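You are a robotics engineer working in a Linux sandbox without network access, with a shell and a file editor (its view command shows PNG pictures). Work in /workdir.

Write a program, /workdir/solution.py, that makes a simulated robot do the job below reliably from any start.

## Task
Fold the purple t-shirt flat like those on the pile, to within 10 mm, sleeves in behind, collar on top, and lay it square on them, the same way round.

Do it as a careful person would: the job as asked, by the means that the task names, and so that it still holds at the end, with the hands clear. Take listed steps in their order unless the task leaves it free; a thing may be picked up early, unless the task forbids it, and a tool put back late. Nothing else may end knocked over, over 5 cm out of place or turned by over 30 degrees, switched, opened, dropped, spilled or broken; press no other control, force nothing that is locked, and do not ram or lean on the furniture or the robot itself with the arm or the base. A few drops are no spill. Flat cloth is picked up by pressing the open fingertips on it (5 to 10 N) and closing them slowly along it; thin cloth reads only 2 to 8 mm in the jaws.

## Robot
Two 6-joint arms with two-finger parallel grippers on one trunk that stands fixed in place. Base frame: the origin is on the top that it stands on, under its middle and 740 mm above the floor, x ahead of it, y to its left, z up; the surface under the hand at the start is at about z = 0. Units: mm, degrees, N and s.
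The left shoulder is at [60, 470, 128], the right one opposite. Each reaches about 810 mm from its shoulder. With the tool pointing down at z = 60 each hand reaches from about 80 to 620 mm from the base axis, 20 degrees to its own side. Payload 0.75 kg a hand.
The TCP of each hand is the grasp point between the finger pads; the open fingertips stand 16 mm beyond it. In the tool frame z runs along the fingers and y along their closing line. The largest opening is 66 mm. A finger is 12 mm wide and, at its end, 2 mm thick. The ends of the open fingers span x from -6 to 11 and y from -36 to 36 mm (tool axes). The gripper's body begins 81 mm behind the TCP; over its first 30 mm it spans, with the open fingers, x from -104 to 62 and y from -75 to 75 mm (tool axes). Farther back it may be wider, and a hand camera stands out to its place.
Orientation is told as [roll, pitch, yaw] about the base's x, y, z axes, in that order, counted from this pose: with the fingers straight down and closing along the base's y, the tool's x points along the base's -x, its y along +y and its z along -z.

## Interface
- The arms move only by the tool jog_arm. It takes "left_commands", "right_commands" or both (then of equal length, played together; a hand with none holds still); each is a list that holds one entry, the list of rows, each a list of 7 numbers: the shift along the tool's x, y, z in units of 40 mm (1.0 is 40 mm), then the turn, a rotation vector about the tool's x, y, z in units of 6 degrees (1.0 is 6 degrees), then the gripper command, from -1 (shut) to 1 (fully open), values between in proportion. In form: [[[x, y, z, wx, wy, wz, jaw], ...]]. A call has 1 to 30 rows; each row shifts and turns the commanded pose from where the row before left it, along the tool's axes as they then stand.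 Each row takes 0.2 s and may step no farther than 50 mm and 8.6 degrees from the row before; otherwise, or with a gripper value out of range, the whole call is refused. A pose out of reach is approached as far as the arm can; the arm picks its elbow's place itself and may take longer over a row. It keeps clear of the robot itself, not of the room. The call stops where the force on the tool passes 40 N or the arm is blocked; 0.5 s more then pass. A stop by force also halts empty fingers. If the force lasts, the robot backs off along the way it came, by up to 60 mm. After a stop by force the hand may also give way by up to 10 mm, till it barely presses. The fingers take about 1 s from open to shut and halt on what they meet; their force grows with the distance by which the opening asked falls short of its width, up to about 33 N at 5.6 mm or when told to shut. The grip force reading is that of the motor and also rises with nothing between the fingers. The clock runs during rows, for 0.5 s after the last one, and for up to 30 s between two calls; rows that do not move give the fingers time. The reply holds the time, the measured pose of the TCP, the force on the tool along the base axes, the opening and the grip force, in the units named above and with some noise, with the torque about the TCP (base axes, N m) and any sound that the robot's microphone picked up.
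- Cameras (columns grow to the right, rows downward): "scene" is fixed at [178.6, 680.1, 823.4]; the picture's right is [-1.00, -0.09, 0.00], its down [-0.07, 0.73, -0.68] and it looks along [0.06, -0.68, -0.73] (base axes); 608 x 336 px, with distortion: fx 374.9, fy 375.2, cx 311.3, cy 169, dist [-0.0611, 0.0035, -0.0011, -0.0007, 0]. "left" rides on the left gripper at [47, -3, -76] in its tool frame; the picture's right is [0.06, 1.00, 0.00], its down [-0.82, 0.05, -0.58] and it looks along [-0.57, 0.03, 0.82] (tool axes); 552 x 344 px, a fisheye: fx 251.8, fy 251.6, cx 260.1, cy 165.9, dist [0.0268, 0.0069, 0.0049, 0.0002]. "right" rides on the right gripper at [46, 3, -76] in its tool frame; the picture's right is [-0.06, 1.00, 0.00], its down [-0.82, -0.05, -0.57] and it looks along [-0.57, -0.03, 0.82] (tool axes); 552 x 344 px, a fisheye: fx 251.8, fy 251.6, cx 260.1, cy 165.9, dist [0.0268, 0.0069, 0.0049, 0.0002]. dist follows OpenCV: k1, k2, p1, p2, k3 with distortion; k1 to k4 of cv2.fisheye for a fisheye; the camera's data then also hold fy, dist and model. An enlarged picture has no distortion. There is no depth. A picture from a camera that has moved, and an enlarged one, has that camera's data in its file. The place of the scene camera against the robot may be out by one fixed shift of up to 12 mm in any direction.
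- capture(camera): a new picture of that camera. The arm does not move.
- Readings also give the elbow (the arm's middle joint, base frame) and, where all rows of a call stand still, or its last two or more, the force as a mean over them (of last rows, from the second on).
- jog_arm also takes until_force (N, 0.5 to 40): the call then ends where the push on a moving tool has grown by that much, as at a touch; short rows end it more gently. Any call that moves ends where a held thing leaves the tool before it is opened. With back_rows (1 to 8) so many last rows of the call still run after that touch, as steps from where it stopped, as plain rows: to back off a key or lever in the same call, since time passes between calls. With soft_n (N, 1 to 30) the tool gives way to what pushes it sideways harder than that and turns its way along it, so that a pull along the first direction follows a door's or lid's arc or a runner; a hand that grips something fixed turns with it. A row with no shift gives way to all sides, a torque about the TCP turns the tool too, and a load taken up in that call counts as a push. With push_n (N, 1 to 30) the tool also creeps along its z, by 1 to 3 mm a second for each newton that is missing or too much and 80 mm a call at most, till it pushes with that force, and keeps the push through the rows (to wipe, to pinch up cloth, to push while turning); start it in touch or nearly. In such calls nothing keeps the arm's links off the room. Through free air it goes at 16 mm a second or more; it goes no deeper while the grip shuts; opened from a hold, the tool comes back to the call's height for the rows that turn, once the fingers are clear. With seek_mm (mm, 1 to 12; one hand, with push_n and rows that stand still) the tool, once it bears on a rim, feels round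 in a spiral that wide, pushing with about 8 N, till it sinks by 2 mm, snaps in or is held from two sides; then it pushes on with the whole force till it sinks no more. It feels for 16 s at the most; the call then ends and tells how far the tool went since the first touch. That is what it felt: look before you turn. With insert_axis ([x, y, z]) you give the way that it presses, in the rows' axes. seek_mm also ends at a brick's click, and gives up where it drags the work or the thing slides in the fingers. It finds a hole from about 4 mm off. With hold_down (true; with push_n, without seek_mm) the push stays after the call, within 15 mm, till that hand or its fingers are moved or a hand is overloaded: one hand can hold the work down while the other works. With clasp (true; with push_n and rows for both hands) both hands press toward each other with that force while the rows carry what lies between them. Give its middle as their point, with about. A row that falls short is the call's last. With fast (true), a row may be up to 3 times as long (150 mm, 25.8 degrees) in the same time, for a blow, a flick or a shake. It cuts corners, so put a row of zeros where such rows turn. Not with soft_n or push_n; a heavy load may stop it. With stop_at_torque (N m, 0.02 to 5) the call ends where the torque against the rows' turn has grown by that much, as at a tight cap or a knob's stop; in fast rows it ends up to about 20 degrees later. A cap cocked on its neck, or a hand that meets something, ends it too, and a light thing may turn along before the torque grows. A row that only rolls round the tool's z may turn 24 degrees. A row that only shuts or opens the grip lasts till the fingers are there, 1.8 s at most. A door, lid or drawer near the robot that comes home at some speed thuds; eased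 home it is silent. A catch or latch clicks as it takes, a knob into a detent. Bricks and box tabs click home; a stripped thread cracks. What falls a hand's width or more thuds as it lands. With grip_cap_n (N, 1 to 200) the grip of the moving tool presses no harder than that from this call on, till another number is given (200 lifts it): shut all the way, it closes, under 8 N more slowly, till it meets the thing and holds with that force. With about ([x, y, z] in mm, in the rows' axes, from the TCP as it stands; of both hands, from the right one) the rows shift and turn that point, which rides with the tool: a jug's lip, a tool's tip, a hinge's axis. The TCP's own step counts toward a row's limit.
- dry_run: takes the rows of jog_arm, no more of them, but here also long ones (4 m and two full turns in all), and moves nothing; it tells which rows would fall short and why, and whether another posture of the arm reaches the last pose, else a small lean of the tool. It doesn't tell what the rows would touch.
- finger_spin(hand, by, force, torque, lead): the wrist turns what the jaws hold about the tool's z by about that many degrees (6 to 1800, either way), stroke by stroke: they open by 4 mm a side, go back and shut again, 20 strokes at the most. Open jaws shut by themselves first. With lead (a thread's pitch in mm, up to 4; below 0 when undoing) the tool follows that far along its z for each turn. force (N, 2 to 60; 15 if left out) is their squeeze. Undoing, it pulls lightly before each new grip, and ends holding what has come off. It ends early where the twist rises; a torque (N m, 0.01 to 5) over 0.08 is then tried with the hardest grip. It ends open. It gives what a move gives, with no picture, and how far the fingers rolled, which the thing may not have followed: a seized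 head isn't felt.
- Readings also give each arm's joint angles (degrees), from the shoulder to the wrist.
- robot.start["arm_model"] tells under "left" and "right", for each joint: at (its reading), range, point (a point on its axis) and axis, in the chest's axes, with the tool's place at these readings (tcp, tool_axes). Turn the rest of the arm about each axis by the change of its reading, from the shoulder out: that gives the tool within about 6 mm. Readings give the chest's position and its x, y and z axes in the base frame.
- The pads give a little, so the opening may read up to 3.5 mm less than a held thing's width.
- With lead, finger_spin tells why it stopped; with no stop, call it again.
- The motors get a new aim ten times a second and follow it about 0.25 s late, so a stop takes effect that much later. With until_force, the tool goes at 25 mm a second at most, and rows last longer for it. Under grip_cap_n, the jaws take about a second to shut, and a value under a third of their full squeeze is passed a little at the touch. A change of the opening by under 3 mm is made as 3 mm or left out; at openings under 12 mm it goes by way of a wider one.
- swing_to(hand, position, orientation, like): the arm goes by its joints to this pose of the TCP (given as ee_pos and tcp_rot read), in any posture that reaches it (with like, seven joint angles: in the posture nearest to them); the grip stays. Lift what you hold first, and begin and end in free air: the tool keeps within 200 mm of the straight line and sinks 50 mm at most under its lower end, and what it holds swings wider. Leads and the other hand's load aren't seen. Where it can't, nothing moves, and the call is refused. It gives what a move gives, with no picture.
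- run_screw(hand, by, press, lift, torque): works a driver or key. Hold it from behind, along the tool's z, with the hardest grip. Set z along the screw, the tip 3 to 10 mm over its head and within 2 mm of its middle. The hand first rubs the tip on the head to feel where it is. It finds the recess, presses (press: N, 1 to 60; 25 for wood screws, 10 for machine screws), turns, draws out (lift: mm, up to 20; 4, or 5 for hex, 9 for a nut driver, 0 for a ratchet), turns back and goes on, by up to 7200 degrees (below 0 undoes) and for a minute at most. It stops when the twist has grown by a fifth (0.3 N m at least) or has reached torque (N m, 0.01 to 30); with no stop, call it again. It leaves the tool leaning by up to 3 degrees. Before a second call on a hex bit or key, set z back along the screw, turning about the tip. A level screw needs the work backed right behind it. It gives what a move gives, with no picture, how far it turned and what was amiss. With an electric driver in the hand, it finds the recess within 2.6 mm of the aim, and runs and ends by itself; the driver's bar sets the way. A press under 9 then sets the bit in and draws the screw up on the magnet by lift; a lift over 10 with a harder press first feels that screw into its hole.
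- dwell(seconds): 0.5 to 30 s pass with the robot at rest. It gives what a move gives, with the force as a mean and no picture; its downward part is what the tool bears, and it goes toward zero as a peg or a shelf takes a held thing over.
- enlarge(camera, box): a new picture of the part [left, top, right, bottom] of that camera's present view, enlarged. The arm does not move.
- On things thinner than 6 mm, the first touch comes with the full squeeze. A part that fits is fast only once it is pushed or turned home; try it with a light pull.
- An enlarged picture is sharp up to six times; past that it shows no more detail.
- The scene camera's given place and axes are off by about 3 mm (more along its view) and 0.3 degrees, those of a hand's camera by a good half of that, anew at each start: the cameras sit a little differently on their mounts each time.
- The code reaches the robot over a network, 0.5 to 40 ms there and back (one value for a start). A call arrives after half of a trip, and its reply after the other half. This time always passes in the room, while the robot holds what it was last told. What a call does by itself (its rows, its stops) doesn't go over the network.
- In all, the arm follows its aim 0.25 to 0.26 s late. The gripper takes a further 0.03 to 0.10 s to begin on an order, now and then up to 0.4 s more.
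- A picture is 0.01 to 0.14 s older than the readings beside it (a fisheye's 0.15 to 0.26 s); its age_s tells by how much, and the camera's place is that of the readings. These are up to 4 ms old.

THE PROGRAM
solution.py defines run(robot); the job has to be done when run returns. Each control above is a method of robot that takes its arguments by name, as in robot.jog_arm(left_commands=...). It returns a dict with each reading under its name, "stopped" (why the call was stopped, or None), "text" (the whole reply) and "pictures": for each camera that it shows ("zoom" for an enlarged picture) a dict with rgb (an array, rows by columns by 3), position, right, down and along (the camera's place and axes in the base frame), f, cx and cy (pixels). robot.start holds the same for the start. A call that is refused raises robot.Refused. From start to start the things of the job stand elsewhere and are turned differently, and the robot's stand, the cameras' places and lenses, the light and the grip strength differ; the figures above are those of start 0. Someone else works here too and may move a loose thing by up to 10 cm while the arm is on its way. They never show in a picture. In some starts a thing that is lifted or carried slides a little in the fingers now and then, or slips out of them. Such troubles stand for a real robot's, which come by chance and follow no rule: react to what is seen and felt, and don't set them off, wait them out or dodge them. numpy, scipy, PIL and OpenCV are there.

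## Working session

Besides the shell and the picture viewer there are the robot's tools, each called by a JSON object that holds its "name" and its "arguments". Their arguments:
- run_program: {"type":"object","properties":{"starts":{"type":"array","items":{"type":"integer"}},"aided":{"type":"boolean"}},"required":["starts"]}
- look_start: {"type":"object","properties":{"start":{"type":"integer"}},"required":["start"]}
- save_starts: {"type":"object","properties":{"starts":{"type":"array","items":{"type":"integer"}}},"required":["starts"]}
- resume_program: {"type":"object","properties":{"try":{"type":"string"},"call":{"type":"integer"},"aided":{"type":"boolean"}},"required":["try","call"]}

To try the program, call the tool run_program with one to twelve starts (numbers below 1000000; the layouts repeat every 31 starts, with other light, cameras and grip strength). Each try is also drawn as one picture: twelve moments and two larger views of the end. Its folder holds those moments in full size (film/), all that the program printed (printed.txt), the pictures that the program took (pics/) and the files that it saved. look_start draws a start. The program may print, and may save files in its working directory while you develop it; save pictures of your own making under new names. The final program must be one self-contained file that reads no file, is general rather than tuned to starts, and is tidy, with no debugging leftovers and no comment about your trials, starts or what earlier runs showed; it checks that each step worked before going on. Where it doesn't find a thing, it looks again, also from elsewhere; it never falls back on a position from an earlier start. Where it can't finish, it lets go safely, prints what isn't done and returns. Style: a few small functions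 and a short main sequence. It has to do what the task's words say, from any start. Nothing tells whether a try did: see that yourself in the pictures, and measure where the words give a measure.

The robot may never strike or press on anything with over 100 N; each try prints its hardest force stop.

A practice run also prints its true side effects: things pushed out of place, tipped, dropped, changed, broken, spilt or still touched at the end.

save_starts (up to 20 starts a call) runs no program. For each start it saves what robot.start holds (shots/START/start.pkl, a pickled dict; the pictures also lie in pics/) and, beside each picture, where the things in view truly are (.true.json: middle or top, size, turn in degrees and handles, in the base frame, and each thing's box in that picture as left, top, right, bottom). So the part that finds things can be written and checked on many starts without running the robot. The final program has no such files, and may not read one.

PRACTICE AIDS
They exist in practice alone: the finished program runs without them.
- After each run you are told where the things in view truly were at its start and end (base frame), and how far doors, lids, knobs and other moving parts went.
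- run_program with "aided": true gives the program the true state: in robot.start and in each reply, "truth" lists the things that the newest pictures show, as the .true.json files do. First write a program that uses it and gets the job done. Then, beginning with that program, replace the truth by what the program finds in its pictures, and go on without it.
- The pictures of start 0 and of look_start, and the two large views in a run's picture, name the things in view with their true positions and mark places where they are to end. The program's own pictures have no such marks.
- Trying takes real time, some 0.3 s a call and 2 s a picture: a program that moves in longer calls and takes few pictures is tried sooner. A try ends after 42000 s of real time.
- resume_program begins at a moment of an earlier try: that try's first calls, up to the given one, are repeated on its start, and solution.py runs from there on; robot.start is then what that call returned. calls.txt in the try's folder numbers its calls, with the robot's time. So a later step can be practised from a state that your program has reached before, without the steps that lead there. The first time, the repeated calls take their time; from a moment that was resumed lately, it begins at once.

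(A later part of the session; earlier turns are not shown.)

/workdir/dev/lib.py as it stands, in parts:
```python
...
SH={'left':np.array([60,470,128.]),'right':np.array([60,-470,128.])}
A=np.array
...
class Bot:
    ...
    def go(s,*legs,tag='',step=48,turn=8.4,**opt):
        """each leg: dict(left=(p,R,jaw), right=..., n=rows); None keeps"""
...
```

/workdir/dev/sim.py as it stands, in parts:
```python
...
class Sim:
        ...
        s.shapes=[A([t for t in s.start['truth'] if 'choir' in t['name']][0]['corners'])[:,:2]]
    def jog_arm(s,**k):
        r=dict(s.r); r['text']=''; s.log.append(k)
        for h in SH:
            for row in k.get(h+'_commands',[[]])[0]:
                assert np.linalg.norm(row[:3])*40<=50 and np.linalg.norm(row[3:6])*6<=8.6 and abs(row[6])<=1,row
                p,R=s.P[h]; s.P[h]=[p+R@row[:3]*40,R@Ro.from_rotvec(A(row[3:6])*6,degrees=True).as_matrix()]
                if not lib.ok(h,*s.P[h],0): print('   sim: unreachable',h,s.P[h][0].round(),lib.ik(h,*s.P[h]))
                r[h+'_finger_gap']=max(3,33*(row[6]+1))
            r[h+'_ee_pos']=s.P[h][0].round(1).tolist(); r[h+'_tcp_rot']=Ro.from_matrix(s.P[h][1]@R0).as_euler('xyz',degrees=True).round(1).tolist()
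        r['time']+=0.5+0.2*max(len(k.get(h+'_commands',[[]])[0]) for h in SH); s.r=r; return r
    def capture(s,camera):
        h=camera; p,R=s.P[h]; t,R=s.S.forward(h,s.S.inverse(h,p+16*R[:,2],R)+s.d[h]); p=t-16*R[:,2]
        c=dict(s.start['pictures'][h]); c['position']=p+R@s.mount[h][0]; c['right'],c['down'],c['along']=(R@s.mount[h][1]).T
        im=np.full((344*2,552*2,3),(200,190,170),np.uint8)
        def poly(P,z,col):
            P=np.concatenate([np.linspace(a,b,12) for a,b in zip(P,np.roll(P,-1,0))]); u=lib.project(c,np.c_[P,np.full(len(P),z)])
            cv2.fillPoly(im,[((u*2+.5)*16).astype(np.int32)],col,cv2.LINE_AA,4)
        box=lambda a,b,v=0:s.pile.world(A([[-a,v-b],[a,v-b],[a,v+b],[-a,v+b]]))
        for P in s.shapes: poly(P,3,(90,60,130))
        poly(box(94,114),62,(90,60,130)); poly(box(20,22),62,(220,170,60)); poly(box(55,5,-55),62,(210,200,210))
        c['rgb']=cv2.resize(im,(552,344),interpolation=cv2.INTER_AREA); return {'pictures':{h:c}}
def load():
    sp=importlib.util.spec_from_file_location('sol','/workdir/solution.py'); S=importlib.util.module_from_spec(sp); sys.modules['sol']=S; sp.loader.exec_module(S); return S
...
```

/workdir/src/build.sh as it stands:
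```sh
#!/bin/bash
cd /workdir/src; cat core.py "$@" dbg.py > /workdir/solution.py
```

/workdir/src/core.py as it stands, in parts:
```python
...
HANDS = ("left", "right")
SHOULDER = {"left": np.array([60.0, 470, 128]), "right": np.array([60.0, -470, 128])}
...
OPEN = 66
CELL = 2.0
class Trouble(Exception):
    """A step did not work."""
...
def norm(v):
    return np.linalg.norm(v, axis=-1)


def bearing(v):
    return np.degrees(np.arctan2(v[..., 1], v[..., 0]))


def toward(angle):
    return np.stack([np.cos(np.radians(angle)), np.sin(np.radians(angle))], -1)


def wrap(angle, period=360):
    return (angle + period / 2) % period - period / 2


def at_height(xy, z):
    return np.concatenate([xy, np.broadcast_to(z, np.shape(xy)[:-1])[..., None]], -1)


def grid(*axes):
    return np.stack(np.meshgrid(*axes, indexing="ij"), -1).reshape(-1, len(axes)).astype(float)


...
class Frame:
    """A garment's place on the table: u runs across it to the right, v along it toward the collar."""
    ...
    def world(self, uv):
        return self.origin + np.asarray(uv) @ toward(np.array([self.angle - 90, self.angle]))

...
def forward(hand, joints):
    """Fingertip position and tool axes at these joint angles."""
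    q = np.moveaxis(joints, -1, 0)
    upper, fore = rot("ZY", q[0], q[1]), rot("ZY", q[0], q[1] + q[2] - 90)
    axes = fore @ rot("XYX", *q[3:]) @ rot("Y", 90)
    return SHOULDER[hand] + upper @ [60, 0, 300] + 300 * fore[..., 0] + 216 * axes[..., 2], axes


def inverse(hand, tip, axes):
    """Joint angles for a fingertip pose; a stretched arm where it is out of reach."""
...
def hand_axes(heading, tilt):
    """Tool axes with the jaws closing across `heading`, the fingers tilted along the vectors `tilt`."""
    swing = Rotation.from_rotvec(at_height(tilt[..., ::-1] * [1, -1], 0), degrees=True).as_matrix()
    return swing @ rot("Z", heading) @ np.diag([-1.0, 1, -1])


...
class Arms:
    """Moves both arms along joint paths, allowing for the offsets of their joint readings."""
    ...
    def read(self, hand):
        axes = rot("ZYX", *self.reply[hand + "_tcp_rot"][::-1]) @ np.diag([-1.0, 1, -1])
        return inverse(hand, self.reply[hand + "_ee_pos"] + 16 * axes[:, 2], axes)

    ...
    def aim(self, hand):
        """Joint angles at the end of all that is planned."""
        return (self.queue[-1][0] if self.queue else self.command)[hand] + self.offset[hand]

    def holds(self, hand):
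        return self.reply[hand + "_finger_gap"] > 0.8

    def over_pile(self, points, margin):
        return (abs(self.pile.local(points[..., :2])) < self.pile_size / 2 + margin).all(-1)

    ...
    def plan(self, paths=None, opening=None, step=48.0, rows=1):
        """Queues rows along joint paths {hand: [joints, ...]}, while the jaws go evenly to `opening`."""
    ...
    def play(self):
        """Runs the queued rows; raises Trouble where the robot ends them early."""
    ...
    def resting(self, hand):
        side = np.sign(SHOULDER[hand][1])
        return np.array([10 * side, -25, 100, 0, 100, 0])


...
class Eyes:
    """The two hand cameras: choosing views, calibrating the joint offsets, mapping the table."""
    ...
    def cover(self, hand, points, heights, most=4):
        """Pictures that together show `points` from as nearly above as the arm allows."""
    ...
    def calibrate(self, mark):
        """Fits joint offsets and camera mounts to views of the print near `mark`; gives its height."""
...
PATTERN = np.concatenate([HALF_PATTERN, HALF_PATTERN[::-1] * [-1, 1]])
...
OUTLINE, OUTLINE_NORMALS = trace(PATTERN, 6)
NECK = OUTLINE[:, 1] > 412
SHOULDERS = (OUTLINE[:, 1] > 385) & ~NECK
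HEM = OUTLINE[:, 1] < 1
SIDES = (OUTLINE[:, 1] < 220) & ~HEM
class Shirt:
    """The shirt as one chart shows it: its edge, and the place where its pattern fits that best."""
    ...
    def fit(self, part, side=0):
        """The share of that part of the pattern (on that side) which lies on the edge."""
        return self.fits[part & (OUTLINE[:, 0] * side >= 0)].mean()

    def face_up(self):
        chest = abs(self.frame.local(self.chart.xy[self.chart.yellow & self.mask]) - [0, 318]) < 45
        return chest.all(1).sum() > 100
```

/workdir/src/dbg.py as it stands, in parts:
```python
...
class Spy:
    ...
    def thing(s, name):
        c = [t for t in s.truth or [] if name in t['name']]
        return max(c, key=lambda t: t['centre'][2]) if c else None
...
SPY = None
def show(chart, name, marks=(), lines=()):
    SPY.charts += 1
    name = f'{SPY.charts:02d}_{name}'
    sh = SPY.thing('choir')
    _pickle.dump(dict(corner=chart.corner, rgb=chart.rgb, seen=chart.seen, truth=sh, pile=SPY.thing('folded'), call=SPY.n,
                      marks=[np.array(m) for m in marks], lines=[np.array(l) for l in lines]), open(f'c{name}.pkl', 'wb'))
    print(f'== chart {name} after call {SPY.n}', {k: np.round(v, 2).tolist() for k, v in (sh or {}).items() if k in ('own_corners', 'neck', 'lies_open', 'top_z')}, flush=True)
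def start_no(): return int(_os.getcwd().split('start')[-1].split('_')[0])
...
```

```bash
cd /workdir && cat > src/hands.py <<'E'


# ---------------------------------------------------------------- handling cloth

@dataclass
class Move:
    """One hand pinches at `grip`, closing along the bearing `line`, and follows `path`.

    The rows of the path are x, y, z and the turn about the upright. With `anchored`, one finger
    stays at `grip` and the other comes to it from along `line`.
    """
    grip: np.ndarray
    line: float
    path: np.ndarray
    opening: float = 50
    anchored: bool = False
    slack: float = 0.3
    lean: tuple = (0, 0)
    level: float = 0


def spaced(path, counts):
    """The path without its first point, each leg cut into that many steps."""
    return np.concatenate([np.linspace(a, b, n + 1)[1:] for a, b, n in zip(path, path[1:], counts)])


class Hands:
    """Pinches cloth, carries it and lets it go."""
    PINCHES = grid(range(-60, 61, 6), range(-42, 49, 3), (-8, 0, 8))
    CARRIES = grid((-60, -25, 0, 25, 60), range(-104, 105, 8), range(-104, 105, 8))

    def __init__(self, arms):
        self.arms, self.heading = arms, {}

    def pinch_pose(self, hand, move, heading, partner):
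        """The best heading near `heading` and its tool axes for this pinch, and what they cost."""
        turn, tilt, cant = self.PINCHES.T
        axes = hand_axes(heading + turn, tilt[:, None] * toward(heading + turn) + cant[:, None] * toward(heading + turn + 90))
        cost = abs(turn) / move.slack + 0.7 * abs(tilt) + 3 * abs(cant)
        for height in (-7, 35):
            joints, strain = self.arms.strain(hand, at_height(move.grip, move.level + height), axes, partner)
            cost += 20 * strain + np.maximum(0, 45 - joints[:, 2]) + 0.03 * abs(joints[:, 5])
        best = cost.argmin()
        return heading + turn[best], axes[best], cost[best]

    def trail(self, hand, joints, heading, path, lean=(0, 0), partners=None):
        """Joint angles along a path, as upright (or at last as leaning) as the arm allows, and their cost."""
        turn, tilt = self.CARRIES[:, 0], self.CARRIES[:, 1:]
        trail, total = [joints], 0
        for index, point in enumerate(path):
            axes = hand_axes(heading + point[3] + turn, tilt)
            options, strain = self.arms.strain(hand, point[:3], axes, None if partners is None else partners[index, :3])
            cost = norm(tilt - np.multiply(lean, (index + 1) / len(path))) + 2 * abs(turn) + 20 * strain
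            cost += np.maximum(0, 45 - options[:, 2])
            best = np.argmin(cost + 0.004 * ((options - trail[-1]) ** 2).sum(1))
            total += cost[best] / len(path) + 20 * strain[best] + 0.0004 * ((options[best] - trail[-1]) ** 2).sum()
            trail.append(options[best])
        return trail[1:], total

    def prepare(self, moves):
        """For each hand: the joint angles of the pinch and of the path, and the heading; and the cost of all."""
        paths = {h: np.vstack([[*m.grip, m.level, 0], m.path]) for h, m in moves.items()}
        legs = np.max([norm(np.diff(path, axis=0) * [1, 1, 1, 2]) for path in paths.values()], 0)
        paths = {h: spaced(path, np.ceil(legs / 70).astype(int)) for h, path in paths.items()}
        plans, total = {}, 0
        for hand, move in moves.items():
            other = next((h for h in moves if h != hand), None)
            options = []
            for side in (-90, 90):
                heading, axes, cost = self.pinch_pose(hand, move, move.line + side, other and at_height(moves[other].grip, move.level))
                start = move.grip + move.anchored * move.opening / 2 * toward(heading - side)
                pinch = [inverse(hand, at_height(xy, move.level + z), axes)
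                         for xy, z in ((start, 35), (start, -5), (move.grip, -7), (move.grip, -6))]
                trail, more = self.trail(hand, pinch[-1], move.line + side, paths[hand], move.lean, paths.get(other))
                options.append((cost + more, pinch, trail, move.line + side + move.path[-1][3]))
            cost, *plans[hand] = min(options, key=lambda option: option[0])
            total += cost
        return plans, total

    def carry(self, *choices):
        """Makes the cheapest of these sets of moves {hand: Move}; gives the one that it made."""
        (plans, cost), moves = min(((self.prepare(moves), moves) for moves in choices), key=lambda option: option[0][1])
        arms = self.arms
        print("carry", round(cost), {h: (m.grip.round(), round(m.line), np.round(m.path[-1]), plans[h][0][1].round(), plans[h][1][-1].round()) for h, m in moves.items()})  # DBG
        if cost > 900:
            raise Trouble("the cloth is out of reach")
        for hand in sorted(HANDS, key=lambda h: -norm(arms.aim(h) - arms.resting(h))):
            if hand in moves:
                above = self.above(hand, plans[hand][0][0], 110)
                arms.plan({hand: [above]}, {hand: moves[hand].opening})
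            else:
                arms.plan({hand: [arms.resting(hand)]})
        arms.plan({h: plans[h][0][:1] for h in moves}, step=40)
        arms.play()
        lag = {h: arms.command[h] - arms.read(h) for h in moves}
        for stage, opening, rows in ((1, None, 2), (2, dict.fromkeys(moves, 0), 6), (3, None, 2)):
            arms.plan({h: [plans[h][0][stage] + lag[h]] for h in moves}, opening, rows=rows)
        arms.play()
        self.check(moves)
        self.heading = {h: plans[h][2] for h in moves}
        arms.plan({h: plans[h][1] for h in moves})
        arms.play()
        self.check(moves)
        return moves

    def above(self, hand, joints, rise):
        tip, axes = forward(hand, joints)
        return self.trail(hand, joints, bearing(axes[:, 1]) - 90, [np.append(tip + [0, 0, rise], 0)])[0][0]

    def check(self, hands):
        if not all(self.arms.holds(hand) for hand in hands):
            raise Trouble("the cloth is not in the jaws")

    def follow(self, paths, step=48):
        """Carries what is held on along these paths {hand: rows of x, y, z, turn}."""
        for hand in paths:
            other = next((paths[h] for h in paths if h != hand), None)
            self.trails[hand] = self.trail(hand, self.arms.aim(hand), self.heading[hand], paths[hand], partners=other)[0]
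        self.arms.plan({h: self.trails[h] for h in paths}, step=step)
        self.arms.play()
        self.check(paths)

    def settle(self, hands):
        """Takes out the lag of the joints."""
        self.arms.plan({h: [self.arms.aim(h) + self.arms.command[h] - self.arms.read(h)] for h in hands}, rows=2)

    def release(self, hands, stroke=(0, 0), opening=40):
        """Opens the jaws, strokes the cloth flat by that much and rises."""
        arms, poses = self.arms, {h: forward(h, self.arms.aim(h)) for h in hands}
        for shift, rows in (([0, 0, 0.5], 4), ([*stroke, 1.5], 1)):
            arms.plan({h: [inverse(h, tip + shift + [0, 0, opening / 2 * abs(axes[2, 1])], axes)] for h, (tip, axes) in poses.items()},
                      dict.fromkeys(hands, opening), step=20, rows=rows)
        for rise in (50, 80):
            arms.plan({h: [self.above(h, arms.aim(h), rise)] for h in hands})
        arms.play()
E
sed -i 's/self.arms, self.heading = arms, {}/self.arms, self.heading, self.trails = arms, {}, {}/' src/hands.py
cat > src/job1.py <<'E'


# ---------------------------------------------------------------- the job

SHOULDER_GRIP = {0: (115, 368), 1: (85, 380), 2: (145, 355)}


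def rectangle(points, angle):
    """The frame at the middle of the points' bounding box along `angle`, and that box's size."""
    local = Frame(np.zeros(2), angle).local(points)
    low, high = np.percentile(local, [0.3, 99.7], axis=0)
    return Frame(Frame(np.zeros(2), angle).world((low + high) / 2), angle), high - low + CELL


class Job:
    def __init__(self, robot):
        self.arms = Arms(robot)
        self.eyes, self.hands = Eyes(self.arms), Hands(self.arms)

    # ------------------------------------------------------------ looking

    def find_pile(self):
        pictures = []
        for hand in HANDS:
            half = grid(np.linspace(0, 520, 7), np.sign(SHOULDER[hand][1]) * np.linspace(0, 460, 6))
            pictures += self.eyes.cover(hand, at_height(half, 0), (450, 620))
        note = self.eyes.chart(pictures, (-300, -600), (700, 600), 50).note()
        if note is None:
            raise Trouble("the pile is not in view")
        self.measure_pile(self.eyes.calibrate(np.append(note, 50)))

    def pile_chart(self, middle, height):
        hand = "right" if middle[1] < 0 else "left"
        pictures = self.eyes.cover(hand, at_height(middle + grid([-130, 0, 130], [-130, 0, 130]), height), (330, 460))
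        return lambda z: self.eyes.chart(pictures, middle - 220, middle + 220, z)

    def measure_pile(self, mark):
        chart_at = self.pile_chart(mark[:2], mark[2])
        marks, chart = chart_at(mark[2]).marks(), chart_at(mark[2] - 7)
        if marks is None:
            raise Trouble("the print on the pile is not in view")
        labels, _ = ndimage.label(ndimage.binary_opening(chart.cloth, iterations=4))
        angle = bearing(marks[1] - marks[2])
        angle += 90 * np.sign(wrap(bearing(marks[0] - marks[1:].mean(0)) - angle))
        self.arms.pile, self.arms.pile_size = rectangle(chart.xy[labels == chart.at(labels, marks[:1])[0]], angle)
        self.arms.pile_top = mark[2] + 3
        print("pile", self.arms.pile, self.arms.pile_size, mark, self.arms.pile.local(marks), SPY.thing("folded"))  # DBG
        show(chart, "pile", marks, [self.arms.pile.world(self.arms.pile_size / 2 * [[1, 1], [1, -1], [-1, -1], [-1, 1]])])  # DBG

    def choose_bench(self):
        for y in range(145, 400, 5):
            self.bench = Frame(np.array([135.0, y]), 0)
            if not self.arms.over_pile(self.bench.world(OUTLINE), 18).any():
                break
        corners = self.arms.pile.world(self.arms.pile_size / 2 * grid((-1, 1), (-1, 1)))
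        self.rope_start = max(-40, (corners[:, 1] + 70 - np.maximum(0, 260 - corners[:, 0])).max())
        print("bench", self.bench, self.rope_start)  # DBG

    def look(self, points, name="", height=3):
        """The shirt, looked for round `points` and from there on as far as it goes."""
        pictures = []
        for _ in range(3):
            pictures += self.eyes.cover("left", at_height(points, 0), (430, 600), most=3)
            chart = self.eyes.chart(pictures, (-100, -350), (720, 800), height)
            shirt = Shirt(chart)
            points = shirt.edge + 16 * toward(shirt.normals)
            points = points[(chart.at(chart.seen, points) == 0) & ~self.arms.over_pile(points, 60)]
            if len(points) < 3:
                break
        show(chart, name, lines=[shirt.frame.world(PATTERN)])  # DBG
        print("shirt", len(pictures), shirt.frame, "area", len(shirt.points) * 4, "neck %.2f sh %.2f %.2f hem %.2f sides %.2f %.2f all %.2f" % (shirt.fit(NECK), shirt.fit(SHOULDERS, -1), shirt.fit(SHOULDERS, 1), shirt.fit(HEM), shirt.fit(SIDES, -1), shirt.fit(SIDES, 1), shirt.fits.mean()), shirt.face_up())  # DBG
        save(self)  # DBG
        return shirt

    def look_bench(self, name=""):
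        return self.look(self.bench.world(grid(np.linspace(-270, 270, 7), np.linspace(-20, 450, 6))), name)

    # ------------------------------------------------------------ unfolding

    def tip(self, shirt, score, inset=22):
        """A pinch just inside the point of the edge with the best score, and the bearing from it inward."""
        end = shirt.edge[np.argmax(score)]
        inward = bearing(shirt.points[norm(shirt.points - end) < 45].mean(0) - end)
        return end + inset * toward(inward), inward

    def pull(self, grip, line, height):
        """The left hand hangs the shirt from one point and drags it out along the table."""
        path = [[*grip, 170, 0], [345, self.rope_start, height, 0], [345, self.rope_start + min(height, 530) + 30, 25, 0]]
        self.hands.carry({"left": Move(grip, line, np.array(path), opening=60, slack=2)})
        self.let_go = np.array(path[-1][:2])
        self.hands.release(["left"])

    def spread(self, grips, lines, depth, far, widest, **how):
        """Both hands hang the shirt up, stretch it and lay it down from near to far."""
        span = grips["left"] - grips["right"]
        side, middle = {"left": 1, "right": -1}, self.bench.origin[1]
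        near, width, turn = far - depth - 45, min(norm(span), widest), wrap(90 - bearing(span))
        at = lambda hand, x, z, turn=0: [x, middle + side[hand] * width / 2, z, turn]
        self.hands.carry({h: Move(grips[h], lines[h], np.array([[*grips[h], 120, 0], at(h, max(near, 200), depth + 70, turn)]), **how) for h in HANDS})
        for _ in range(3):
            if width >= widest:
                break
            width = min(width + 40, widest)
            self.hands.follow({h: np.array([at(h, max(near, 200), depth + 70)]) for h in HANDS}, step=12)
            reached = norm(self.arms.tip("left") - self.arms.tip("right"))
            print("stretch", width, reached)  # DBG
            if reached < width - 17:
                width = reached + 4
                break
        SPY.capture(camera="scene")  # DBG
        way = ((max(near, 200), depth + 70), (near, depth + 25), (far - 25, 60), (far, 16))
        self.hands.follow({h: spaced(np.array([at(h, x, z) for x, z in way]), (2, 7, 1)) for h in HANDS}, step=V.get("lay", 42))
        self.let_go = np.array(at("left", far, 0)[:2])
        self.hands.release(HANDS, stroke=(V.get("sstroke", 0) * how.get("anchored", 0), 0))

    def spread_rope(self, shirt):
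        ends = {"left": self.tip(shirt, shirt.edge[:, 1])}
        ends["right"] = self.tip(shirt, norm(shirt.edge - ends["left"][0]))
        self.spread({h: ends[h][0] for h in HANDS}, {h: ends[h][1] + 90 for h in HANDS}, 270, 450, 510, opening=60, slack=2)

    def pair(self, shirt, u, v):
        """The points at +-u, v for the two hands, such that the shirt will come to lie face down."""
        side = 1 if shirt.face_up() else -1
        return {"left": shirt.frame.world([side * u, v]), "right": shirt.frame.world([-side * u, v])}

    def spread_shoulders(self, shirt):
        u, v = SHOULDER_GRIP[V["sh"]]
        if V["across"]:
            self.spread(self.pair(shirt, u, v), dict.fromkeys(HANDS, shirt.frame.angle), v, self.bench.origin[0] + v, 2 * u + 6, opening=40, anchored=True, slack=0.7)
        else:
            self.spread(self.pair(shirt, u, v + 14), dict.fromkeys(HANDS, shirt.frame.angle + 90), v + 14, self.bench.origin[0] + v + 14, 2 * u - 36, opening=44, slack=0.7)

    def unfold(self):
        shirt, pulls, laid = self.look(grid(np.linspace(50, 350, 4), np.linspace(0, 350, 4)), "heap"), 0, 0
        for _ in range(9):
            shoulders = shirt.fit(NECK) > 0.75 and min(shirt.fit(SHOULDERS, s) for s in (-1, 1)) > 0.8 and len(shirt.points) * CELL ** 2 > 75000
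            pair = self.pair(shirt, 100, 0)
            hem = shirt.fit(HEM) > 0.7 and min(shirt.fit(SIDES, s) for s in (-1, 1)) > 0.6 and abs(wrap(shirt.frame.angle)) < 15
            name = "failed"
            try:
                if hem and laid and not shirt.face_up():
                    return shirt
                if shoulders and pair["left"][1] - pair["right"][1] > -20:
                    self.spread_shoulders(shirt)
                    name, laid, pulls = "shoulders", 1, 2
                elif pulls >= 3 and np.ptp(shirt.edge[:, 1]) > 430:
                    self.spread_rope(shirt)
                    name, pulls = "rope", 2
                elif pulls == 0:
                    grip, inward = self.tip(shirt, shirt.edge @ toward(V.get("first", 70)), 35)
                    self.pull(grip, inward, 470)
                    name, pulls = "pull", 1
                else:
                    grip, inward = self.tip(shirt, norm(shirt.edge - self.let_go))
                    self.pull(grip, inward + 90, 590)
                    name, pulls = "pull", pulls + 1
            except (Trouble, self.arms.robot.Refused) as trouble:
                print("TROUBLE", trouble)
                self.recover()
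            shirt = self.look(grid(np.linspace(130, 570, 6), np.linspace(self.rope_start - 40, self.rope_start + 600, 7)), name)
        raise Trouble("the shirt did not come flat")

    def recover(self):
        """Lets go of the cloth close above the table and raises both hands."""
        arms = self.arms
        arms.queue, arms.command = [], {h: arms.read(h) for h in HANDS}
        for hand in HANDS:
            try:
                arms.plan({hand: [self.hands.above(hand, arms.aim(hand), 3)]}, {hand: OPEN}, rows=3)
                arms.plan({hand: [self.hands.above(hand, arms.aim(hand), max(5, 170 - arms.tip(hand)[2]))]})
                arms.play()
            except (Trouble, arms.robot.Refused) as trouble:
                print("TROUBLE 2", trouble)

    # ------------------------------------------------------------ folding

    def arc(self, grip, target, line, top=0.75, end=9, lean=0, **how):
        """The move that turns the cloth at `grip` over to `target`."""
        part = np.linspace(0, 1, 7)[1:]
        xy = grip + (target - grip) * (0.5 * part + 0.25 - 0.25 * np.cos(np.pi * part))[:, None]
        z = top * norm(target - grip) / 2 * np.sin(np.pi * part) + end * part
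        return Move(grip, line, np.column_stack([xy, z, 0 * z]), lean=lean * toward(bearing(grip - target)), **how)

    def flip(self, choices, stroke):
        moves = self.hands.carry(*choices)
        self.hands.settle(moves)
        move = next(iter(moves.values()))
        self.hands.release(moves, stroke * toward(bearing(move.path[-1, :2] - move.grip)), opening=V.get("ropen", 30))

    def cuff_move(self, frame, side, corner=None):
        bearing_of = lambda angle: frame.angle - side * (90 - angle)
        if V["cuff"] == 0:
            u, v, how = 191, 300, dict(line=bearing_of(-15), opening=38, anchored=True)
        else:
            u, v, how = 208, 292, dict(line=bearing_of(80), opening=44)
        return self.arc(frame.world([side * u, v]), frame.world([side * (2 * FOLD - u), v]), lean=V["lean"], end=12, **how)

    def corner_move(self, frame, side, corner):
        if V["corner"] == 0:
            inset, how = np.array([30, -18]), dict(line=frame.angle - side * 90, opening=34, anchored=True)
        elif V["corner"] == 1:
            inset, how = np.array([14, -34]), dict(line=frame.angle + 180, opening=36, anchored=True)
        else:
            inset, how = np.array([22, -22]), dict(line=frame.angle + side * -45, opening=44)
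        target = frame.world([side * (2 * FOLD - 157 + inset[0]), -inset[1]])
        return self.arc(frame.world(corner - inset * [side, 1]), target, lean=V["lean"], **how)

    def fold_side(self, frame, side):
        corner = np.array([side * 157.0, 0])
        if V["both"] and side == 1:
            self.flip([{"left": self.cuff_move(frame, side), "right": self.corner_move(frame, side, corner)}], V["stroke"])
            return self.look_bench("side")
        self.flip([{h: self.cuff_move(frame, side)} for h in HANDS], V["stroke"])
        shirt = self.look_bench("cuff")
        edge = frame.local(shirt.edge)
        corner = edge[np.argmax(edge @ [side, -1])]
        self.flip([{h: self.corner_move(frame, side, corner)} for h in HANDS], V["stroke"])
        return self.look_bench("corner")

    def strip_frame(self, shirt, angle):
        angle = min(angle + np.arange(-12, 12.1, 0.5), key=lambda a: rectangle(shirt.points, a)[1].prod())
        return rectangle(shirt.points, angle)

    def fold_half(self, shirt, angle):
        frame, size = self.strip_frame(shirt, angle)
        hem = np.median(frame.local(shirt.edge)[(abs(frame.local(shirt.edge)[:, 0]) < 70) & (frame.local(shirt.edge)[:, 1] < 0), 1])
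        print("strip", frame, size, hem)  # DBG
        move = lambda u: self.arc(frame.world([u, hem + 36]), frame.world([u, hem + 400 - 36]), frame.angle + 180, top=0.8, end=18, opening=40, anchored=True, slack=0.5)
        if V["half"] == 2:
            self.flip([{"left": move(-68), "right": move(68)}], V["stroke"])
        else:
            self.flip([{"left": move(0)}], V["stroke"])
        return self.look(frame.world(grid([-130, 0, 130], [-50, 100, 250])), "half", 8), frame.angle

    def transfer(self, shirt, angle):
        frame, size = self.strip_frame(shirt, angle)
        print("package", frame, size)  # DBG
        pile, top, length = self.arms.pile, self.arms.pile_top, self.arms.pile_size[1]
        inset, how = ((36, dict(line=frame.angle + 180, opening=44, anchored=True)), (16, dict(line=frame.angle + 90, opening=50)))[V["move"]]
        grip, hang, choices = frame.world([0, inset - size[1] / 2]), size[1] - inset, []
        for turn in wrap(pile.angle - frame.angle) + np.array([-180, 180]):
            path = [[*frame.world([0, size[1] / 2 - 20]), hang + 10, 0], [*frame.world([0, size[1] / 2 - 20]), hang + top + 25, 0],
                    [*pile.world([0, length / 2 + 25]), hang + top + 25, turn], [*pile.world([0, length / 2 + 10]), hang + top + 5, turn],
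                    [*pile.world([0, inset - length / 2 + 15]), top + 45, turn], [*pile.world([0, inset - length / 2]), top + 10, turn]]
            choices += [{h: Move(grip, path=np.array(path), slack=0.5, **how)} for h in HANDS]
        moves = self.hands.carry(*choices)
        self.hands.settle(moves)
        self.hands.release(moves, -V["stroke"] * (1 - V["move"]) * toward(pile.angle), opening=44)
        show(self.pile_chart(pile.origin, top)(top + 8), "end", lines=[pile.world(self.arms.pile_size / 2 * [[1, 1], [1, -1], [-1, -1], [-1, 1]])])  # DBG


FOLD = 90
STARTS = [0, 1, 3, 7, 8, 9, 12, 15, 16, 19, 27, 28]
V = {}


def job(robot):
    k = STARTS.index(start_no()) if start_no() in STARTS else 0
    V.update(sh=k % 3, across=k % 4 != 3, sstroke=[0, 35][k // 6], cuff=k % 2, corner=(k // 2) % 3, lean=[0, 28][(k // 3) % 2], stroke=[35, 0, 35][k % 3],
             both=k in (0, 5, 8), half=[2, 2, 1][(k // 4) % 3], move=(k // 2) % 2, first=[70, 45, 90][k // 4])
    print(V)
    j = Job(robot)
    j.find_pile()
    j.choose_bench()
    shirt = j.unfold()
    frame = shirt.frame
    for side in (1, -1):
        try:
            shirt = j.fold_side(frame, side)
        except (Trouble, robot.Refused) as trouble:
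            print("TROUBLE", trouble)
            j.recover()
            shirt = j.look_bench("failed")
    j.transfer(*j.fold_half(shirt, frame.angle))
    j.arms.plan({h: [j.arms.resting(h)] for h in HANDS})
    j.arms.play()
E
cat >> src/dbg.py <<'E'
def save(j):
    d = {k: v for k, v in j.__dict__.items() if k not in ('arms', 'eyes', 'hands')}
    a = {k: v for k, v in j.arms.__dict__.items() if k not in ('robot', 'reply')}
    conv = lambda x: {k: (('F', v.origin, v.angle) if isinstance(v, Frame) else v) for k, v in x.items()}
    _pickle.dump((conv(d), conv(a), j.eyes.mount), open(f's{SPY.n}.state', 'wb'))
def restore(j, path):
    d, a, j.eyes.mount = _pickle.load(open(path, 'rb'))
    conv = lambda x: {k: (Frame(*v[1:]) if isinstance(v, tuple) and v[0] == 'F' else v) for k, v in x.items()}
    j.__dict__.update(conv(d)); j.arms.__dict__.update(conv(a))
E
python - <<'E'
import re
s=open('/workdir/dev/sim.py').read()
s=s.replace("        r['time']+=0.5","""        if any(s.r[h+'_finger_gap']<4<r[h+'_finger_gap'] for h in SH) and s.script: s.shapes=s.script.pop(0)
        r['time']+=0.5""")
s=s.replace("    def jog_arm(s,**k):","""        F=S.Frame; P=S.PATTERN; box=lambda a,b,c,d:A([[a,c],[b,c],[b,d],[a,d]],float); f=F(A([138.,190]),2)
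        rope=[A([[345,520],[290,200],[340,20],[400,250]],float)]; tri=[F(A([520.,60]),140).world(P[2:-1])]
        clip=lambda a,b,c=0:[f.world(np.c_[P[:,0].clip(a,b),P[:,1].clip(c,500)])]
        s.script=[[box(280,420,200,500)],rope,rope,tri,clip(-300,300),clip(-300,157),clip(-300,92),clip(-157,92),clip(-92,92),clip(-92,92,200),[]]
        s.tri=F(A([520.,60]),140)
    def jog_arm(s,**k):""")
s=s.replace("        poly(box(94,114)","        if len(s.script)==7: poly(s.tri.world(A([[-20,300],[20,300],[20,340],[-20,340]])),3,(220,170,60))\n        poly(box(94,114)")
s=s.replace("    def capture(s,camera):\n","    def capture(s,camera):\n        if camera=='scene': return {}\n")
open('/workdir/dev/sim.py','w').write(s)
E
src/build.sh hands.py job1.py && time python dev/sim.py 1 && grep -v '^#' /tmp/m_start1/log.txt | cut -c1-330
```

```text
{'left': array([ 0. ,  0. ,  0. ,  0.1,  3.6, -2.8]), 'right': array([ 0. ,  0. ,  0. ,  3.6, -1.5, -0.6])}
Fri Jan  1 20:13:24 2027
{'sh': 1, 'across': True, 'sstroke': 0, 'cuff': 1, 'corner': 0, 'lean': 0, 'stroke': 0, 'both': False, 'half': 2, 'move': 0, 'first': 70}
Traceback (most recent call last):
  File "/workdir/solution.py", line 893, in run
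    try: job(SPY)
         ~~~^^^^^
  File "/workdir/solution.py", line 840, in job
    j.find_pile()
    ~~~~~~~~~~~^^
  File "/workdir/solution.py", line 607, in find_pile
    self.measure_pile(self.eyes.calibrate(np.append(note, 50)))
                      ~~~~~~~~~~~~~~~~~~~^^^^^^^^^^^^^^^^^^^^^
  File "/workdir/solution.py", line 307, in calibrate
    raise Trouble("the print on the pile was not seen often enough")
sol.Trouble: the print on the pile was not seen often enough
END Fri Jan  1 20:13:24 2027
real	0m1.511s
user	0m1.733s
sys	0m0.126s
```

```bash
cd /workdir && sed -i 's/poly(box(20,22),62,(220,170,60)); poly(box(55,5,-55),62/poly(box(20,22,-19),62,(220,170,60)); poly(box(67,5,-74),62/' dev/sim.py && time python dev/sim.py 1 && grep -v '^#' /tmp/m_start1/log.txt | cut -c1-330
```

```text
{'left': array([ 0. ,  0. ,  0. ,  0.1,  3.6, -2.8]), 'right': array([ 0. ,  0. ,  0. ,  3.6, -1.5, -0.6])}
Fri Jan  1 20:13:34 2027
{'sh': 1, 'across': True, 'sstroke': 0, 'cuff': 1, 'corner': 0, 'lean': 0, 'stroke': 0, 'both': False, 'half': 2, 'move': 0, 'first': 70}
CAL [9, 8] 0.21 [ 239.9 -278.    62.3  187.6 -236.2   62.5  182.3 -313.7   62.3] {'left': array([ 0. ,  0.1, -0.1,  0. ,  3.7, -2.8]), 'right': array([-0. , -0. ,  0. ,  3.6, -1.4, -0.8])}
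pile Frame(origin=array([ 260. , -280.3]), angle=np.float64(-3.8626004956681754)) [189.9 234.1] [ 203.2 -276.    62.4] [[ -0.9 -20.4]
 [-40.  -75.3]
 [ 37.6 -75.3]] {'name': 'folded purple t-shirt', 'centre': [259.0, -279.0, 52.0], 'size': [189.0, 229.0, 21.0], 'yaw': -94.0, 'tilt': 0, 'foot_top_z': [42.0, 62.0], 'box': [330, 133, 405, 173]}
== chart 01_pile after call 52 {'top_z': 78.0, 'own_corners': [[106.0, 194.0, 2.0], [114.0, 253.0, 2.0], [96.0, 215.0, 23.0], [175.0, 185.0, 1.0]], 'lies_open': 0.21, 'neck': [173.0, 249.0, 3.0]}
bench Frame(origin=array([135., 145.]), angle=0) -40
== chart 02_heap after call 54 {'top_z': 78.0, 'own_corners': [[106.0, 194.0, 2.0], [114.0, 253.0, 2.0], [96.0, 215.0, 23.0], [175.0, 185.0, 1.0]], 'lies_open': 0.21, 'neck': [173.0, 249.0, 3.0]}
shirt 1 Frame(origin=array([68.1, 91.7]), angle=np.float64(105.35983077388683)) area 23632 neck 0.00 sh 0.00 0.00 hem 0.45 sides 0.00 0.86 all 0.20 False
carry 19 {'left': (array([156., 274.]), -111, array([345., 460.,  25.,   0.]), array([-64.,  -8., 146.,  -0.,  42., -43.]), array([ -2.,  -2., 130.,   0.,  51.,  19.]))}
== chart 03_pull after call 63 {'top_z': 78.0, 'own_corners': [[106.0, 194.0, 2.0], [114.0, 253.0, 2.0], [96.0, 215.0, 23.0], [175.0, 185.0, 1.0]], 'lies_open': 0.21, 'neck': [173.0, 249.0, 3.0]}
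shirt 2 Frame(origin=array([280. , 350.1]), angle=np.float64(-0.03761728302830397)) area 42868 neck 0.00 sh 0.00 0.00 hem 0.92 sides 0.62 0.64 all 0.34 False
carry 28 {'left': (array([402., 217.]), 222, array([345., 520.,  25.,   0.]), array([-37.,  24., 100.,   0.,  56.,  12.]), array([ 10.,  -1., 130.,   0.,  51.,  58.]))}
== chart 04_pull after call 72 {'top_z': 78.0, 'own_corners': [[106.0, 194.0, 2.0], [114.0, 253.0, 2.0], [96.0, 215.0, 23.0], [175.0, 185.0, 1.0]], 'lies_open': 0.21, 'neck': [173.0, 249.0, 3.0]}
shirt 2 Frame(origin=array([-29.1, 209.5]), angle=np.float64(12.589611357595794)) area 28376 neck 0.83 sh 0.00 1.00 hem 0.00 sides 0.00 0.00 all 0.21 False
carry 31 {'left': (array([339.,  50.]), 180, array([345., 520.,  25.,   0.]), array([-56.,  37.,  76.,   0.,  67.,  33.]), array([ 10.,  -1., 130.,   0.,  51., 100.]))}
== chart 05_pull after call 81 {'top_z': 78.0, 'own_corners': [[106.0, 194.0, 2.0], [114.0, 253.0, 2.0], [96.0, 215.0, 23.0], [175.0, 185.0, 1.0]], 'lies_open': 0.21, 'neck': [173.0, 249.0, 3.0]}
shirt 2 Frame(origin=array([-29.3, 208.9]), angle=np.float64(12.726745705202879)) area 28400 neck 0.80 sh 0.00 1.00 hem 0.00 sides 0.00 0.00 all 0.20 False
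carry 24 {'left': (array([345., 488.]), 3, array([200., 365., 340.,   1.]), array([  4.,   3., 133.,  -0.,  45., -89.]), array([ -37.,  -29.,   92.,    0.,  117., -131.])), 'right': (array([340.,  49.]), 184, array([200., -75., 340.,   1.]), array([ 60.,  53.,  47.,   3.,  75., -35.]), array([ 69.,  14.,  46.,   3., 112., -24.])
stretch 479.41281833055956 479.3770573092768
stretch 510 509.98676442443747
== chart 06_rope after call 96 {'top_z': 78.0, 'own_corners': [[106.0, 194.0, 2.0], [114.0, 253.0, 2.0], [96.0, 215.0, 23.0], [175.0, 185.0, 1.0]], 'lies_open': 0.21, 'neck': [173.0, 249.0, 3.0]}
shirt 3 Frame(origin=array([519.4,  59.4]), angle=np.float64(139.83040407334605)) area 67472 neck 1.00 sh 1.00 1.00 hem 0.00 sides 0.00 0.00 all 0.49 True
carry 30 {'left': (array([133.,  93.]), 126, array([345., 520.,  25.,   0.]), array([-79.,  18., 110.,   0.,  52.,  65.]), array([ 10.,  -1., 130.,   0.,  51., 154.]))}
== chart 07_pull after call 108 {'top_z': 78.0, 'own_corners': [[106.0, 194.0, 2.0], [114.0, 253.0, 2.0], [96.0, 215.0, 23.0], [175.0, 185.0, 1.0]], 'lies_open': 0.21, 'neck': [173.0, 249.0, 3.0]}
shirt 3 Frame(origin=array([137.4, 189.5]), angle=np.float64(1.8951354157273448)) area 145764 neck 1.00 sh 1.00 1.00 hem 1.00 sides 1.00 1.00 all 1.00 False
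carry 184 {'left': (array([514., 287.]), 2, array([200., 230., 450.,  -2.]), array([ -20.,   37.,   76.,   -3.,   65., -110.]), array([ -59.,  -10.,   52.,   -2.,  120., -150.])), 'right': (array([520., 117.]), 2, array([200.,  60., 450.,  -2.]), array([ 49.,  66.,  32.,   8.,  37., -11.]), array([ 72.,  11.,  48.,   9.,  66., -
stretch 176 175.93755161509569
== chart 08_shoulders after call 122 {'top_z': 78.0, 'own_corners': [[106.0, 194.0, 2.0], [114.0, 253.0, 2.0], [96.0, 215.0, 23.0], [175.0, 185.0, 1.0]], 'lies_open': 0.21, 'neck': [173.0, 249.0, 3.0]}
shirt 3 Frame(origin=array([137.9, 189.7]), angle=np.float64(1.9385363877273287)) area 137652 neck 1.00 sh 1.00 1.00 hem 1.00 sides 1.00 1.00 all 0.86 False
carry 18 {'left': (array([437.,  -8.]), -8, array([429., 228.,  12.,   0.]), array([-47.,  52.,  51., -15.,  66.,  56.]), array([-33.,  25.,  95.,   0.,  61.,  65.]))}
== chart 09_cuff after call 132 {'top_z': 78.0, 'own_corners': [[106.0, 194.0, 2.0], [114.0, 253.0, 2.0], [96.0, 215.0, 23.0], [175.0, 185.0, 1.0]], 'lies_open': 0.21, 'neck': [173.0, 249.0, 3.0]}
shirt 3 Frame(origin=array([137.4, 189.2]), angle=np.float64(2.0236239381073986)) area 111588 neck 1.00 sh 1.00 0.00 hem 0.77 sides 1.00 0.00 all 0.61 False
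carry 5 {'left': (array([158., 131.]), -88, array([158., 137.,   9.,   0.]), array([-75.,  15., 114.,  -0.,  51., -76.]), array([-74.,  10., 118.,  -0.,  51., -76.]))}
== chart 10_corner after call 140 {'top_z': 78.0, 'own_corners': [[106.0, 194.0, 2.0], [114.0, 253.0, 2.0], [96.0, 215.0, 23.0], [175.0, 185.0, 1.0]], 'lies_open': 0.21, 'neck': [173.0, 249.0, 3.0]}
shirt 2 Frame(origin=array([137.6, 189.1]), angle=np.float64(2.083223576750052)) area 104152 neck 1.00 sh 1.00 0.00 hem 0.77 sides 1.00 0.00 all 0.46 False
carry 4 {'left': (array([423., 407.]), 12, array([431., 172.,  12.,   0.]), array([-10.,  15., 114.,   0.,  51.,  68.]), array([-39.,  31.,  85.,   0.,  65.,  39.]))}
== chart 11_cuff after call 150 {'top_z': 78.0, 'own_corners': [[106.0, 194.0, 2.0], [114.0, 253.0, 2.0], [96.0, 215.0, 23.0], [175.0, 185.0, 1.0]], 'lies_open': 0.21, 'neck': [173.0, 249.0, 3.0]}
shirt 3 Frame(origin=array([142.8, 122.4]), angle=np.float64(3.316869477415901)) area 78068 neck 0.27 sh 0.25 0.00 hem 0.55 sides 1.00 0.00 all 0.30 False
carry 4 {'left': (array([155., 250.]), 92, array([154., 243.,   9.,   0.]), array([-65.,  -7., 145.,  -0.,  42., -67.]), array([-67.,  -6., 140.,  -0.,  46., -69.]))}
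== chart 12_corner after call 158 {'top_z': 78.0, 'own_corners': [[106.0, 194.0, 2.0], [114.0, 253.0, 2.0], [96.0, 215.0, 23.0], [175.0, 185.0, 1.0]], 'lies_open': 0.21, 'neck': [173.0, 249.0, 3.0]}
shirt 2 Frame(origin=array([491.8, 293.4]), angle=np.float64(271.73265446560157)) area 40956 neck 0.00 sh 0.00 0.00 hem 0.62 sides 0.00 0.86 all 0.23 False
strip Frame(origin=array([452.4, 200.4]), angle=np.float64(1.4385363877273287)) [186.4 232. ] -114.81477618177742
carry 18864 {'left': (array([372., 266.]), 181, array([700., 275.,  18.,   0.]), array([ -29.,   10.,  123.,  -16.,   42., -109.]), array([ -19.,   43.,   77.,   31.,   14., -138.])), 'right': (array([375., 130.]), 181, array([703., 139.,  18.,   0.]), array([ 58.,  52.,  56.,  28.,  44., -49.]), array([ 46.,  81.,  11., -27.,  
Traceback (most recent call last):
  File "/workdir/solution.py", line 893, in run
    try: job(SPY)
         ~~~^^^^^
  File "/workdir/solution.py", line 851, in job
    j.transfer(*j.fold_half(shirt, frame.angle))
                ~~~~~~~~~~~^^^^^^^^^^^^^^^^^^^^
  File "/workdir/solution.py", line 807, in fold_half
    self.flip([{"left": move(-68), "right": move(68)}], V["stroke"])
    ~~~~~~~~~^^^^^^^^^^^^^^^^^^^^^^^^^^^^^^^^^^^^^^^^^^^^^^^^^^^^^^^
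  File "/workdir/solution.py", line 762, in flip
    moves = self.hands.carry(*choices)
  File "/workdir/solution.py", line 528, in carry
    raise Trouble("the cloth is out of reach")
sol.Trouble: the cloth is out of reach
END Fri Jan  1 20:13:44 2027
real	0m11.203s
user	0m14.961s
sys	0m0.134s
```

```bash
cd /workdir && sed -i 's/CELL \*\* 2 > 75000/CELL ** 2 > 65000/' src/job1.py && src/build.sh hands.py job1.py && for s in 0 1 3 19; do python dev/sim.py $s | grep -v offset | head -5; grep -E '^(carry|TROUBLE|sol\.|bench|[A-Za-z]*Error)' /tmp/m_start$s/log.txt | sed 's/array//g; s/  */ /g' | cut -c1-250 | tail -n +5; done
```

```text
{'left': array([ 0. ,  0. ,  0. ,  1.1, -1.8, -3.7]), 'right': array([ 0. ,  0. ,  0. , -3.9,  2.5,  3.3])}
carry 25 {'left': (([345., 488.]), -1, ([200., 364., 340., 1.]), ([ 4., 3., 133., -0., 45., -85.]), ([ -37., -29., 92., -0., 117., -127.])), 'right': (([339., 51.]), 183, ([200., -74., 340., 1.]), ([ 60., 50., 52., 5., 70., -34.]), ([ 69., 14., 46., 
carry 80 {'left': (([312., 385.]), 140, ([200., 260., 438., 40.]), ([-17., -3., 140., -0., 43., -67.]), ([ -54., -16., 62., -3., 117., -146.])), 'right': (([164., 209.]), 140, ([200., 30., 438., 40.]), ([ 90., 62., 38., -31., 52., 53.]), ([ 72., 10.,
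carry 25 {'left': (([444., 10.]), -103, ([437., 212., 12., 0.]), ([-54., 55., 44., 8., 72., -43.]), ([-34., 27., 90., -0., 62., -21.])), 'right': (([160., 64.]), -88, ([157., 138., 9., 0.]), ([79., 42., 68., 0., 70., 77.]), ([80., 48., 54., 3., 62., 
carry 2 {'left': (([430., 392.]), 107, ([437., 190., 12., 0.]), ([ -9., 15., 114., -0., 51., -26.]), ([-37., 30., 86., -0., 64., -54.]))}
carry 4 {'left': (([152., 317.]), 92, ([153., 244., 9., 0.]), ([-56., -19., 156., -0., 43., -58.]), ([-68., -6., 140., -0., 46., -70.]))}
carry 217 {'left': (([170., 292.]), 182, ([497., 304., 18., 0.]), ([ -57., -18., 157., -12., 32., -139.]), ([ -17., 27., 90., -9., 61., -105.])), 'right': (([174., 156.]), 182, ([502., 168., 18., 0.]), ([ 79., 43., 73., 13., 32., -22.]), ([ 55., 67.,
carry 57 {'left': (([173., 192.]), 182, ([ 102., -202., 75., -169.]), ([-72., 4., 131., 0., 45., 16.]), ([-89., 47., 50., 9., 52., 165.]))}
{'left': array([ 0. ,  0. ,  0. ,  0.1,  3.6, -2.8]), 'right': array([ 0. ,  0. ,  0. ,  3.6, -1.5, -0.6])}
carry 24 {'left': (([345., 488.]), 3, ([200., 365., 340., 1.]), ([ 4., 3., 133., -0., 45., -89.]), ([ -37., -29., 92., 0., 117., -131.])), 'right': (([340., 49.]), 184, ([200., -75., 340., 1.]), ([ 60., 53., 47., 3., 75., -35.]), ([ 69., 14., 46., 3.
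carry 115 {'left': (([284., 369.]), 140, ([200., 230., 450., 40.]), ([-20., -6., 144., -4., 43., -67.]), ([ -59., -10., 52., -2., 120., -150.])), 'right': (([174., 240.]), 140, ([200., 60., 450., 40.]), ([ 89., 66., 33., -33., 46., 49.]), ([ 72., 11.
carry 18 {'left': (([437., -8.]), -8, ([429., 228., 12., 0.]), ([-48., 53., 47., -12., 70., 54.]), ([-33., 25., 95., 0., 61., 65.]))}
carry 5 {'left': (([164., 63.]), -88, ([158., 138., 9., 0.]), ([-76., 26., 97., -0., 57., -78.]), ([-74., 10., 118., -0., 51., -76.]))}
carry 4 {'left': (([423., 408.]), 12, ([431., 172., 12., 0.]), ([-10., 15., 114., 0., 50., 68.]), ([-39., 31., 85., -0., 65., 39.]))}
carry 4 {'left': (([151., 313.]), 92, ([154., 244., 9., 0.]), ([-57., -18., 156., -0., 43., -59.]), ([-67., -6., 140., -0., 46., -69.]))}
carry 86 {'left': (([172., 259.]), 182, ([500., 270., 18., 0.]), ([ -62., -12., 152., -11., 30., -145.]), ([ -21., 29., 86., -8., 62., -109.])), 'right': (([176., 123.]), 182, ([504., 134., 18., 0.]), ([ 80., 46., 61., 4., 58., 166.]), ([ 52., 64., 3
carry 2570 {'left': (([372., 198.]), 181, ([ 179., -275., 75., 175.]), ([ -43., 20., 107., 0., 53., -135.]), ([-83., 55., 48., 22., 21., -5.]))}
sol.Trouble: the cloth is out of reach
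{'left': array([ 0. ,  0. ,  0. , -3.3, -2.1,  2.4]), 'right': array([ 0. ,  0. ,  0. ,  0.7, -3.2, -0.5])}
carry 23 {'left': (([345., 488.]), 0, ([200., 365., 340., 1.]), ([ 4., 3., 132., -0., 45., -87.]), ([ -37., -29., 92., 0., 117., -128.])), 'right': (([339., 48.]), 181, ([200., -75., 340., 1.]), ([ 61., 52., 48., 3., 74., -31.]), ([ 69., 14., 46., 3.
carry 64 {'left': (([342., 399.]), 140, ([200., 290., 425., 40.]), ([-12., 1., 135., -0., 44., -62.]), ([ -48., -22., 70., -5., 115., -141.])), 'right': (([155., 177.]), 140, ([200., 0., 425., 40.]), ([ 88., 59., 39., -19., 61., 45.]), ([ 71., 9., 46
carry 13 {'left': (([444., 10.]), -103, ([437., 211., 12., 0.]), ([-54., 55., 43., 8., 73., -43.]), ([-34., 27., 90., 0., 62., -21.]))}
carry 1 {'left': (([179., 51.]), 182, ([173., 154., 9., 0.]), ([-76., 25., 98., 0., 57., 12.]), ([-70., 9., 121., 0., 51., 18.]))}
carry 2 {'left': (([431., 391.]), 107, ([438., 189., 12., 0.]), ([ -9., 16., 114., -0., 51., -26.]), ([-37., 30., 86., -0., 64., -54.]))}
carry 2 {'left': (([169., 334.]), 182, ([171., 228., 9., 0.]), ([-56., -19., 156., 0., 43., 32.]), ([-65., -2., 136., 0., 47., 23.]))}
carry 86 {'left': (([171., 259.]), 182, ([499., 271., 18., 0.]), ([ -62., -13., 152., -11., 30., -145.]), ([ -21., 29., 86., -8., 62., -109.])), 'right': (([176., 123.]), 182, ([504., 135., 18., 0.]), ([ 80., 46., 60., 4., 58., 166.]), ([ 52., 64., 3
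carry 3796 {'right': (([352., 199.]), 91, ([ 155., -205., 75., 147.]), ([ 71., 62., 41., -25., 37., 36.]), ([ 70., -8., 126., 0., 62., -78.]))}
sol.Trouble: the cloth is out of reach
{'left': array([ 0. ,  0. ,  0. , -0.6,  3.4, -1.8]), 'right': array([ 0. ,  0. ,  0. , -3.5, -1.5,  1.7])}
carry 25 {'left': (([345., 488.]), 2, ([200., 389., 340., 1.]), ([ 4., 3., 133., -0., 45., -89.]), ([ -30., -31., 93., -0., 118., -123.])), 'right': (([339., 49.]), 178, ([200., -49., 340., 1.]), ([ 61., 52., 48., 3., 74., -28.]), ([ 74., 18., 40., -
carry 83 {'left': (([313., 385.]), 140, ([200., 285., 438., 40.]), ([-17., -3., 140., 0., 43., -67.]), ([ -49., -20., 64., -5., 118., -142.])), 'right': (([164., 209.]), 140, ([200., 55., 438., 40.]), ([ 90., 62., 38., -31., 52., 53.]), ([ 77., 14., 
carry 19 {'left': (([438., -7.]), -8, ([429., 229., 12., 0.]), ([-48., 53., 47., -12., 70., 54.]), ([-23., 20., 107., -30., 48., 95.]))}
carry 4 {'left': (([181., 50.]), 182, ([174., 155., 9., 0.]), ([-76., 25., 98., 0., 57., 12.]), ([-63., -1., 139., -28., 23., 49.]))}
carry 8 {'left': (([423., 409.]), 12, ([431., 173., 12., 0.]), ([-10., 15., 114., 0., 50., 68.]), ([-46., 44., 65., 16., 89., 29.]))}
carry 5 {'left': (([169., 333.]), 182, ([171., 229., 9., 0.]), ([-56., -19., 156., 0., 43., 32.]), ([-71., 13., 119., 8., 71., 12.]))}
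carry 2 {'left': (([174., 192.]), 182, ([502., 204., 18., 0.]), ([-71., 4., 131., 0., 45., 17.]), ([-31., 38., 70., 0., 72., 57.]))}
carry 41 {'left': (([373., 199.]), 183, ([ 191., -161., 76., 180.]), ([-43., 20., 107., 0., 53., 44.]), ([ -74., 49., 42., -15., 68., -162.]))}
```

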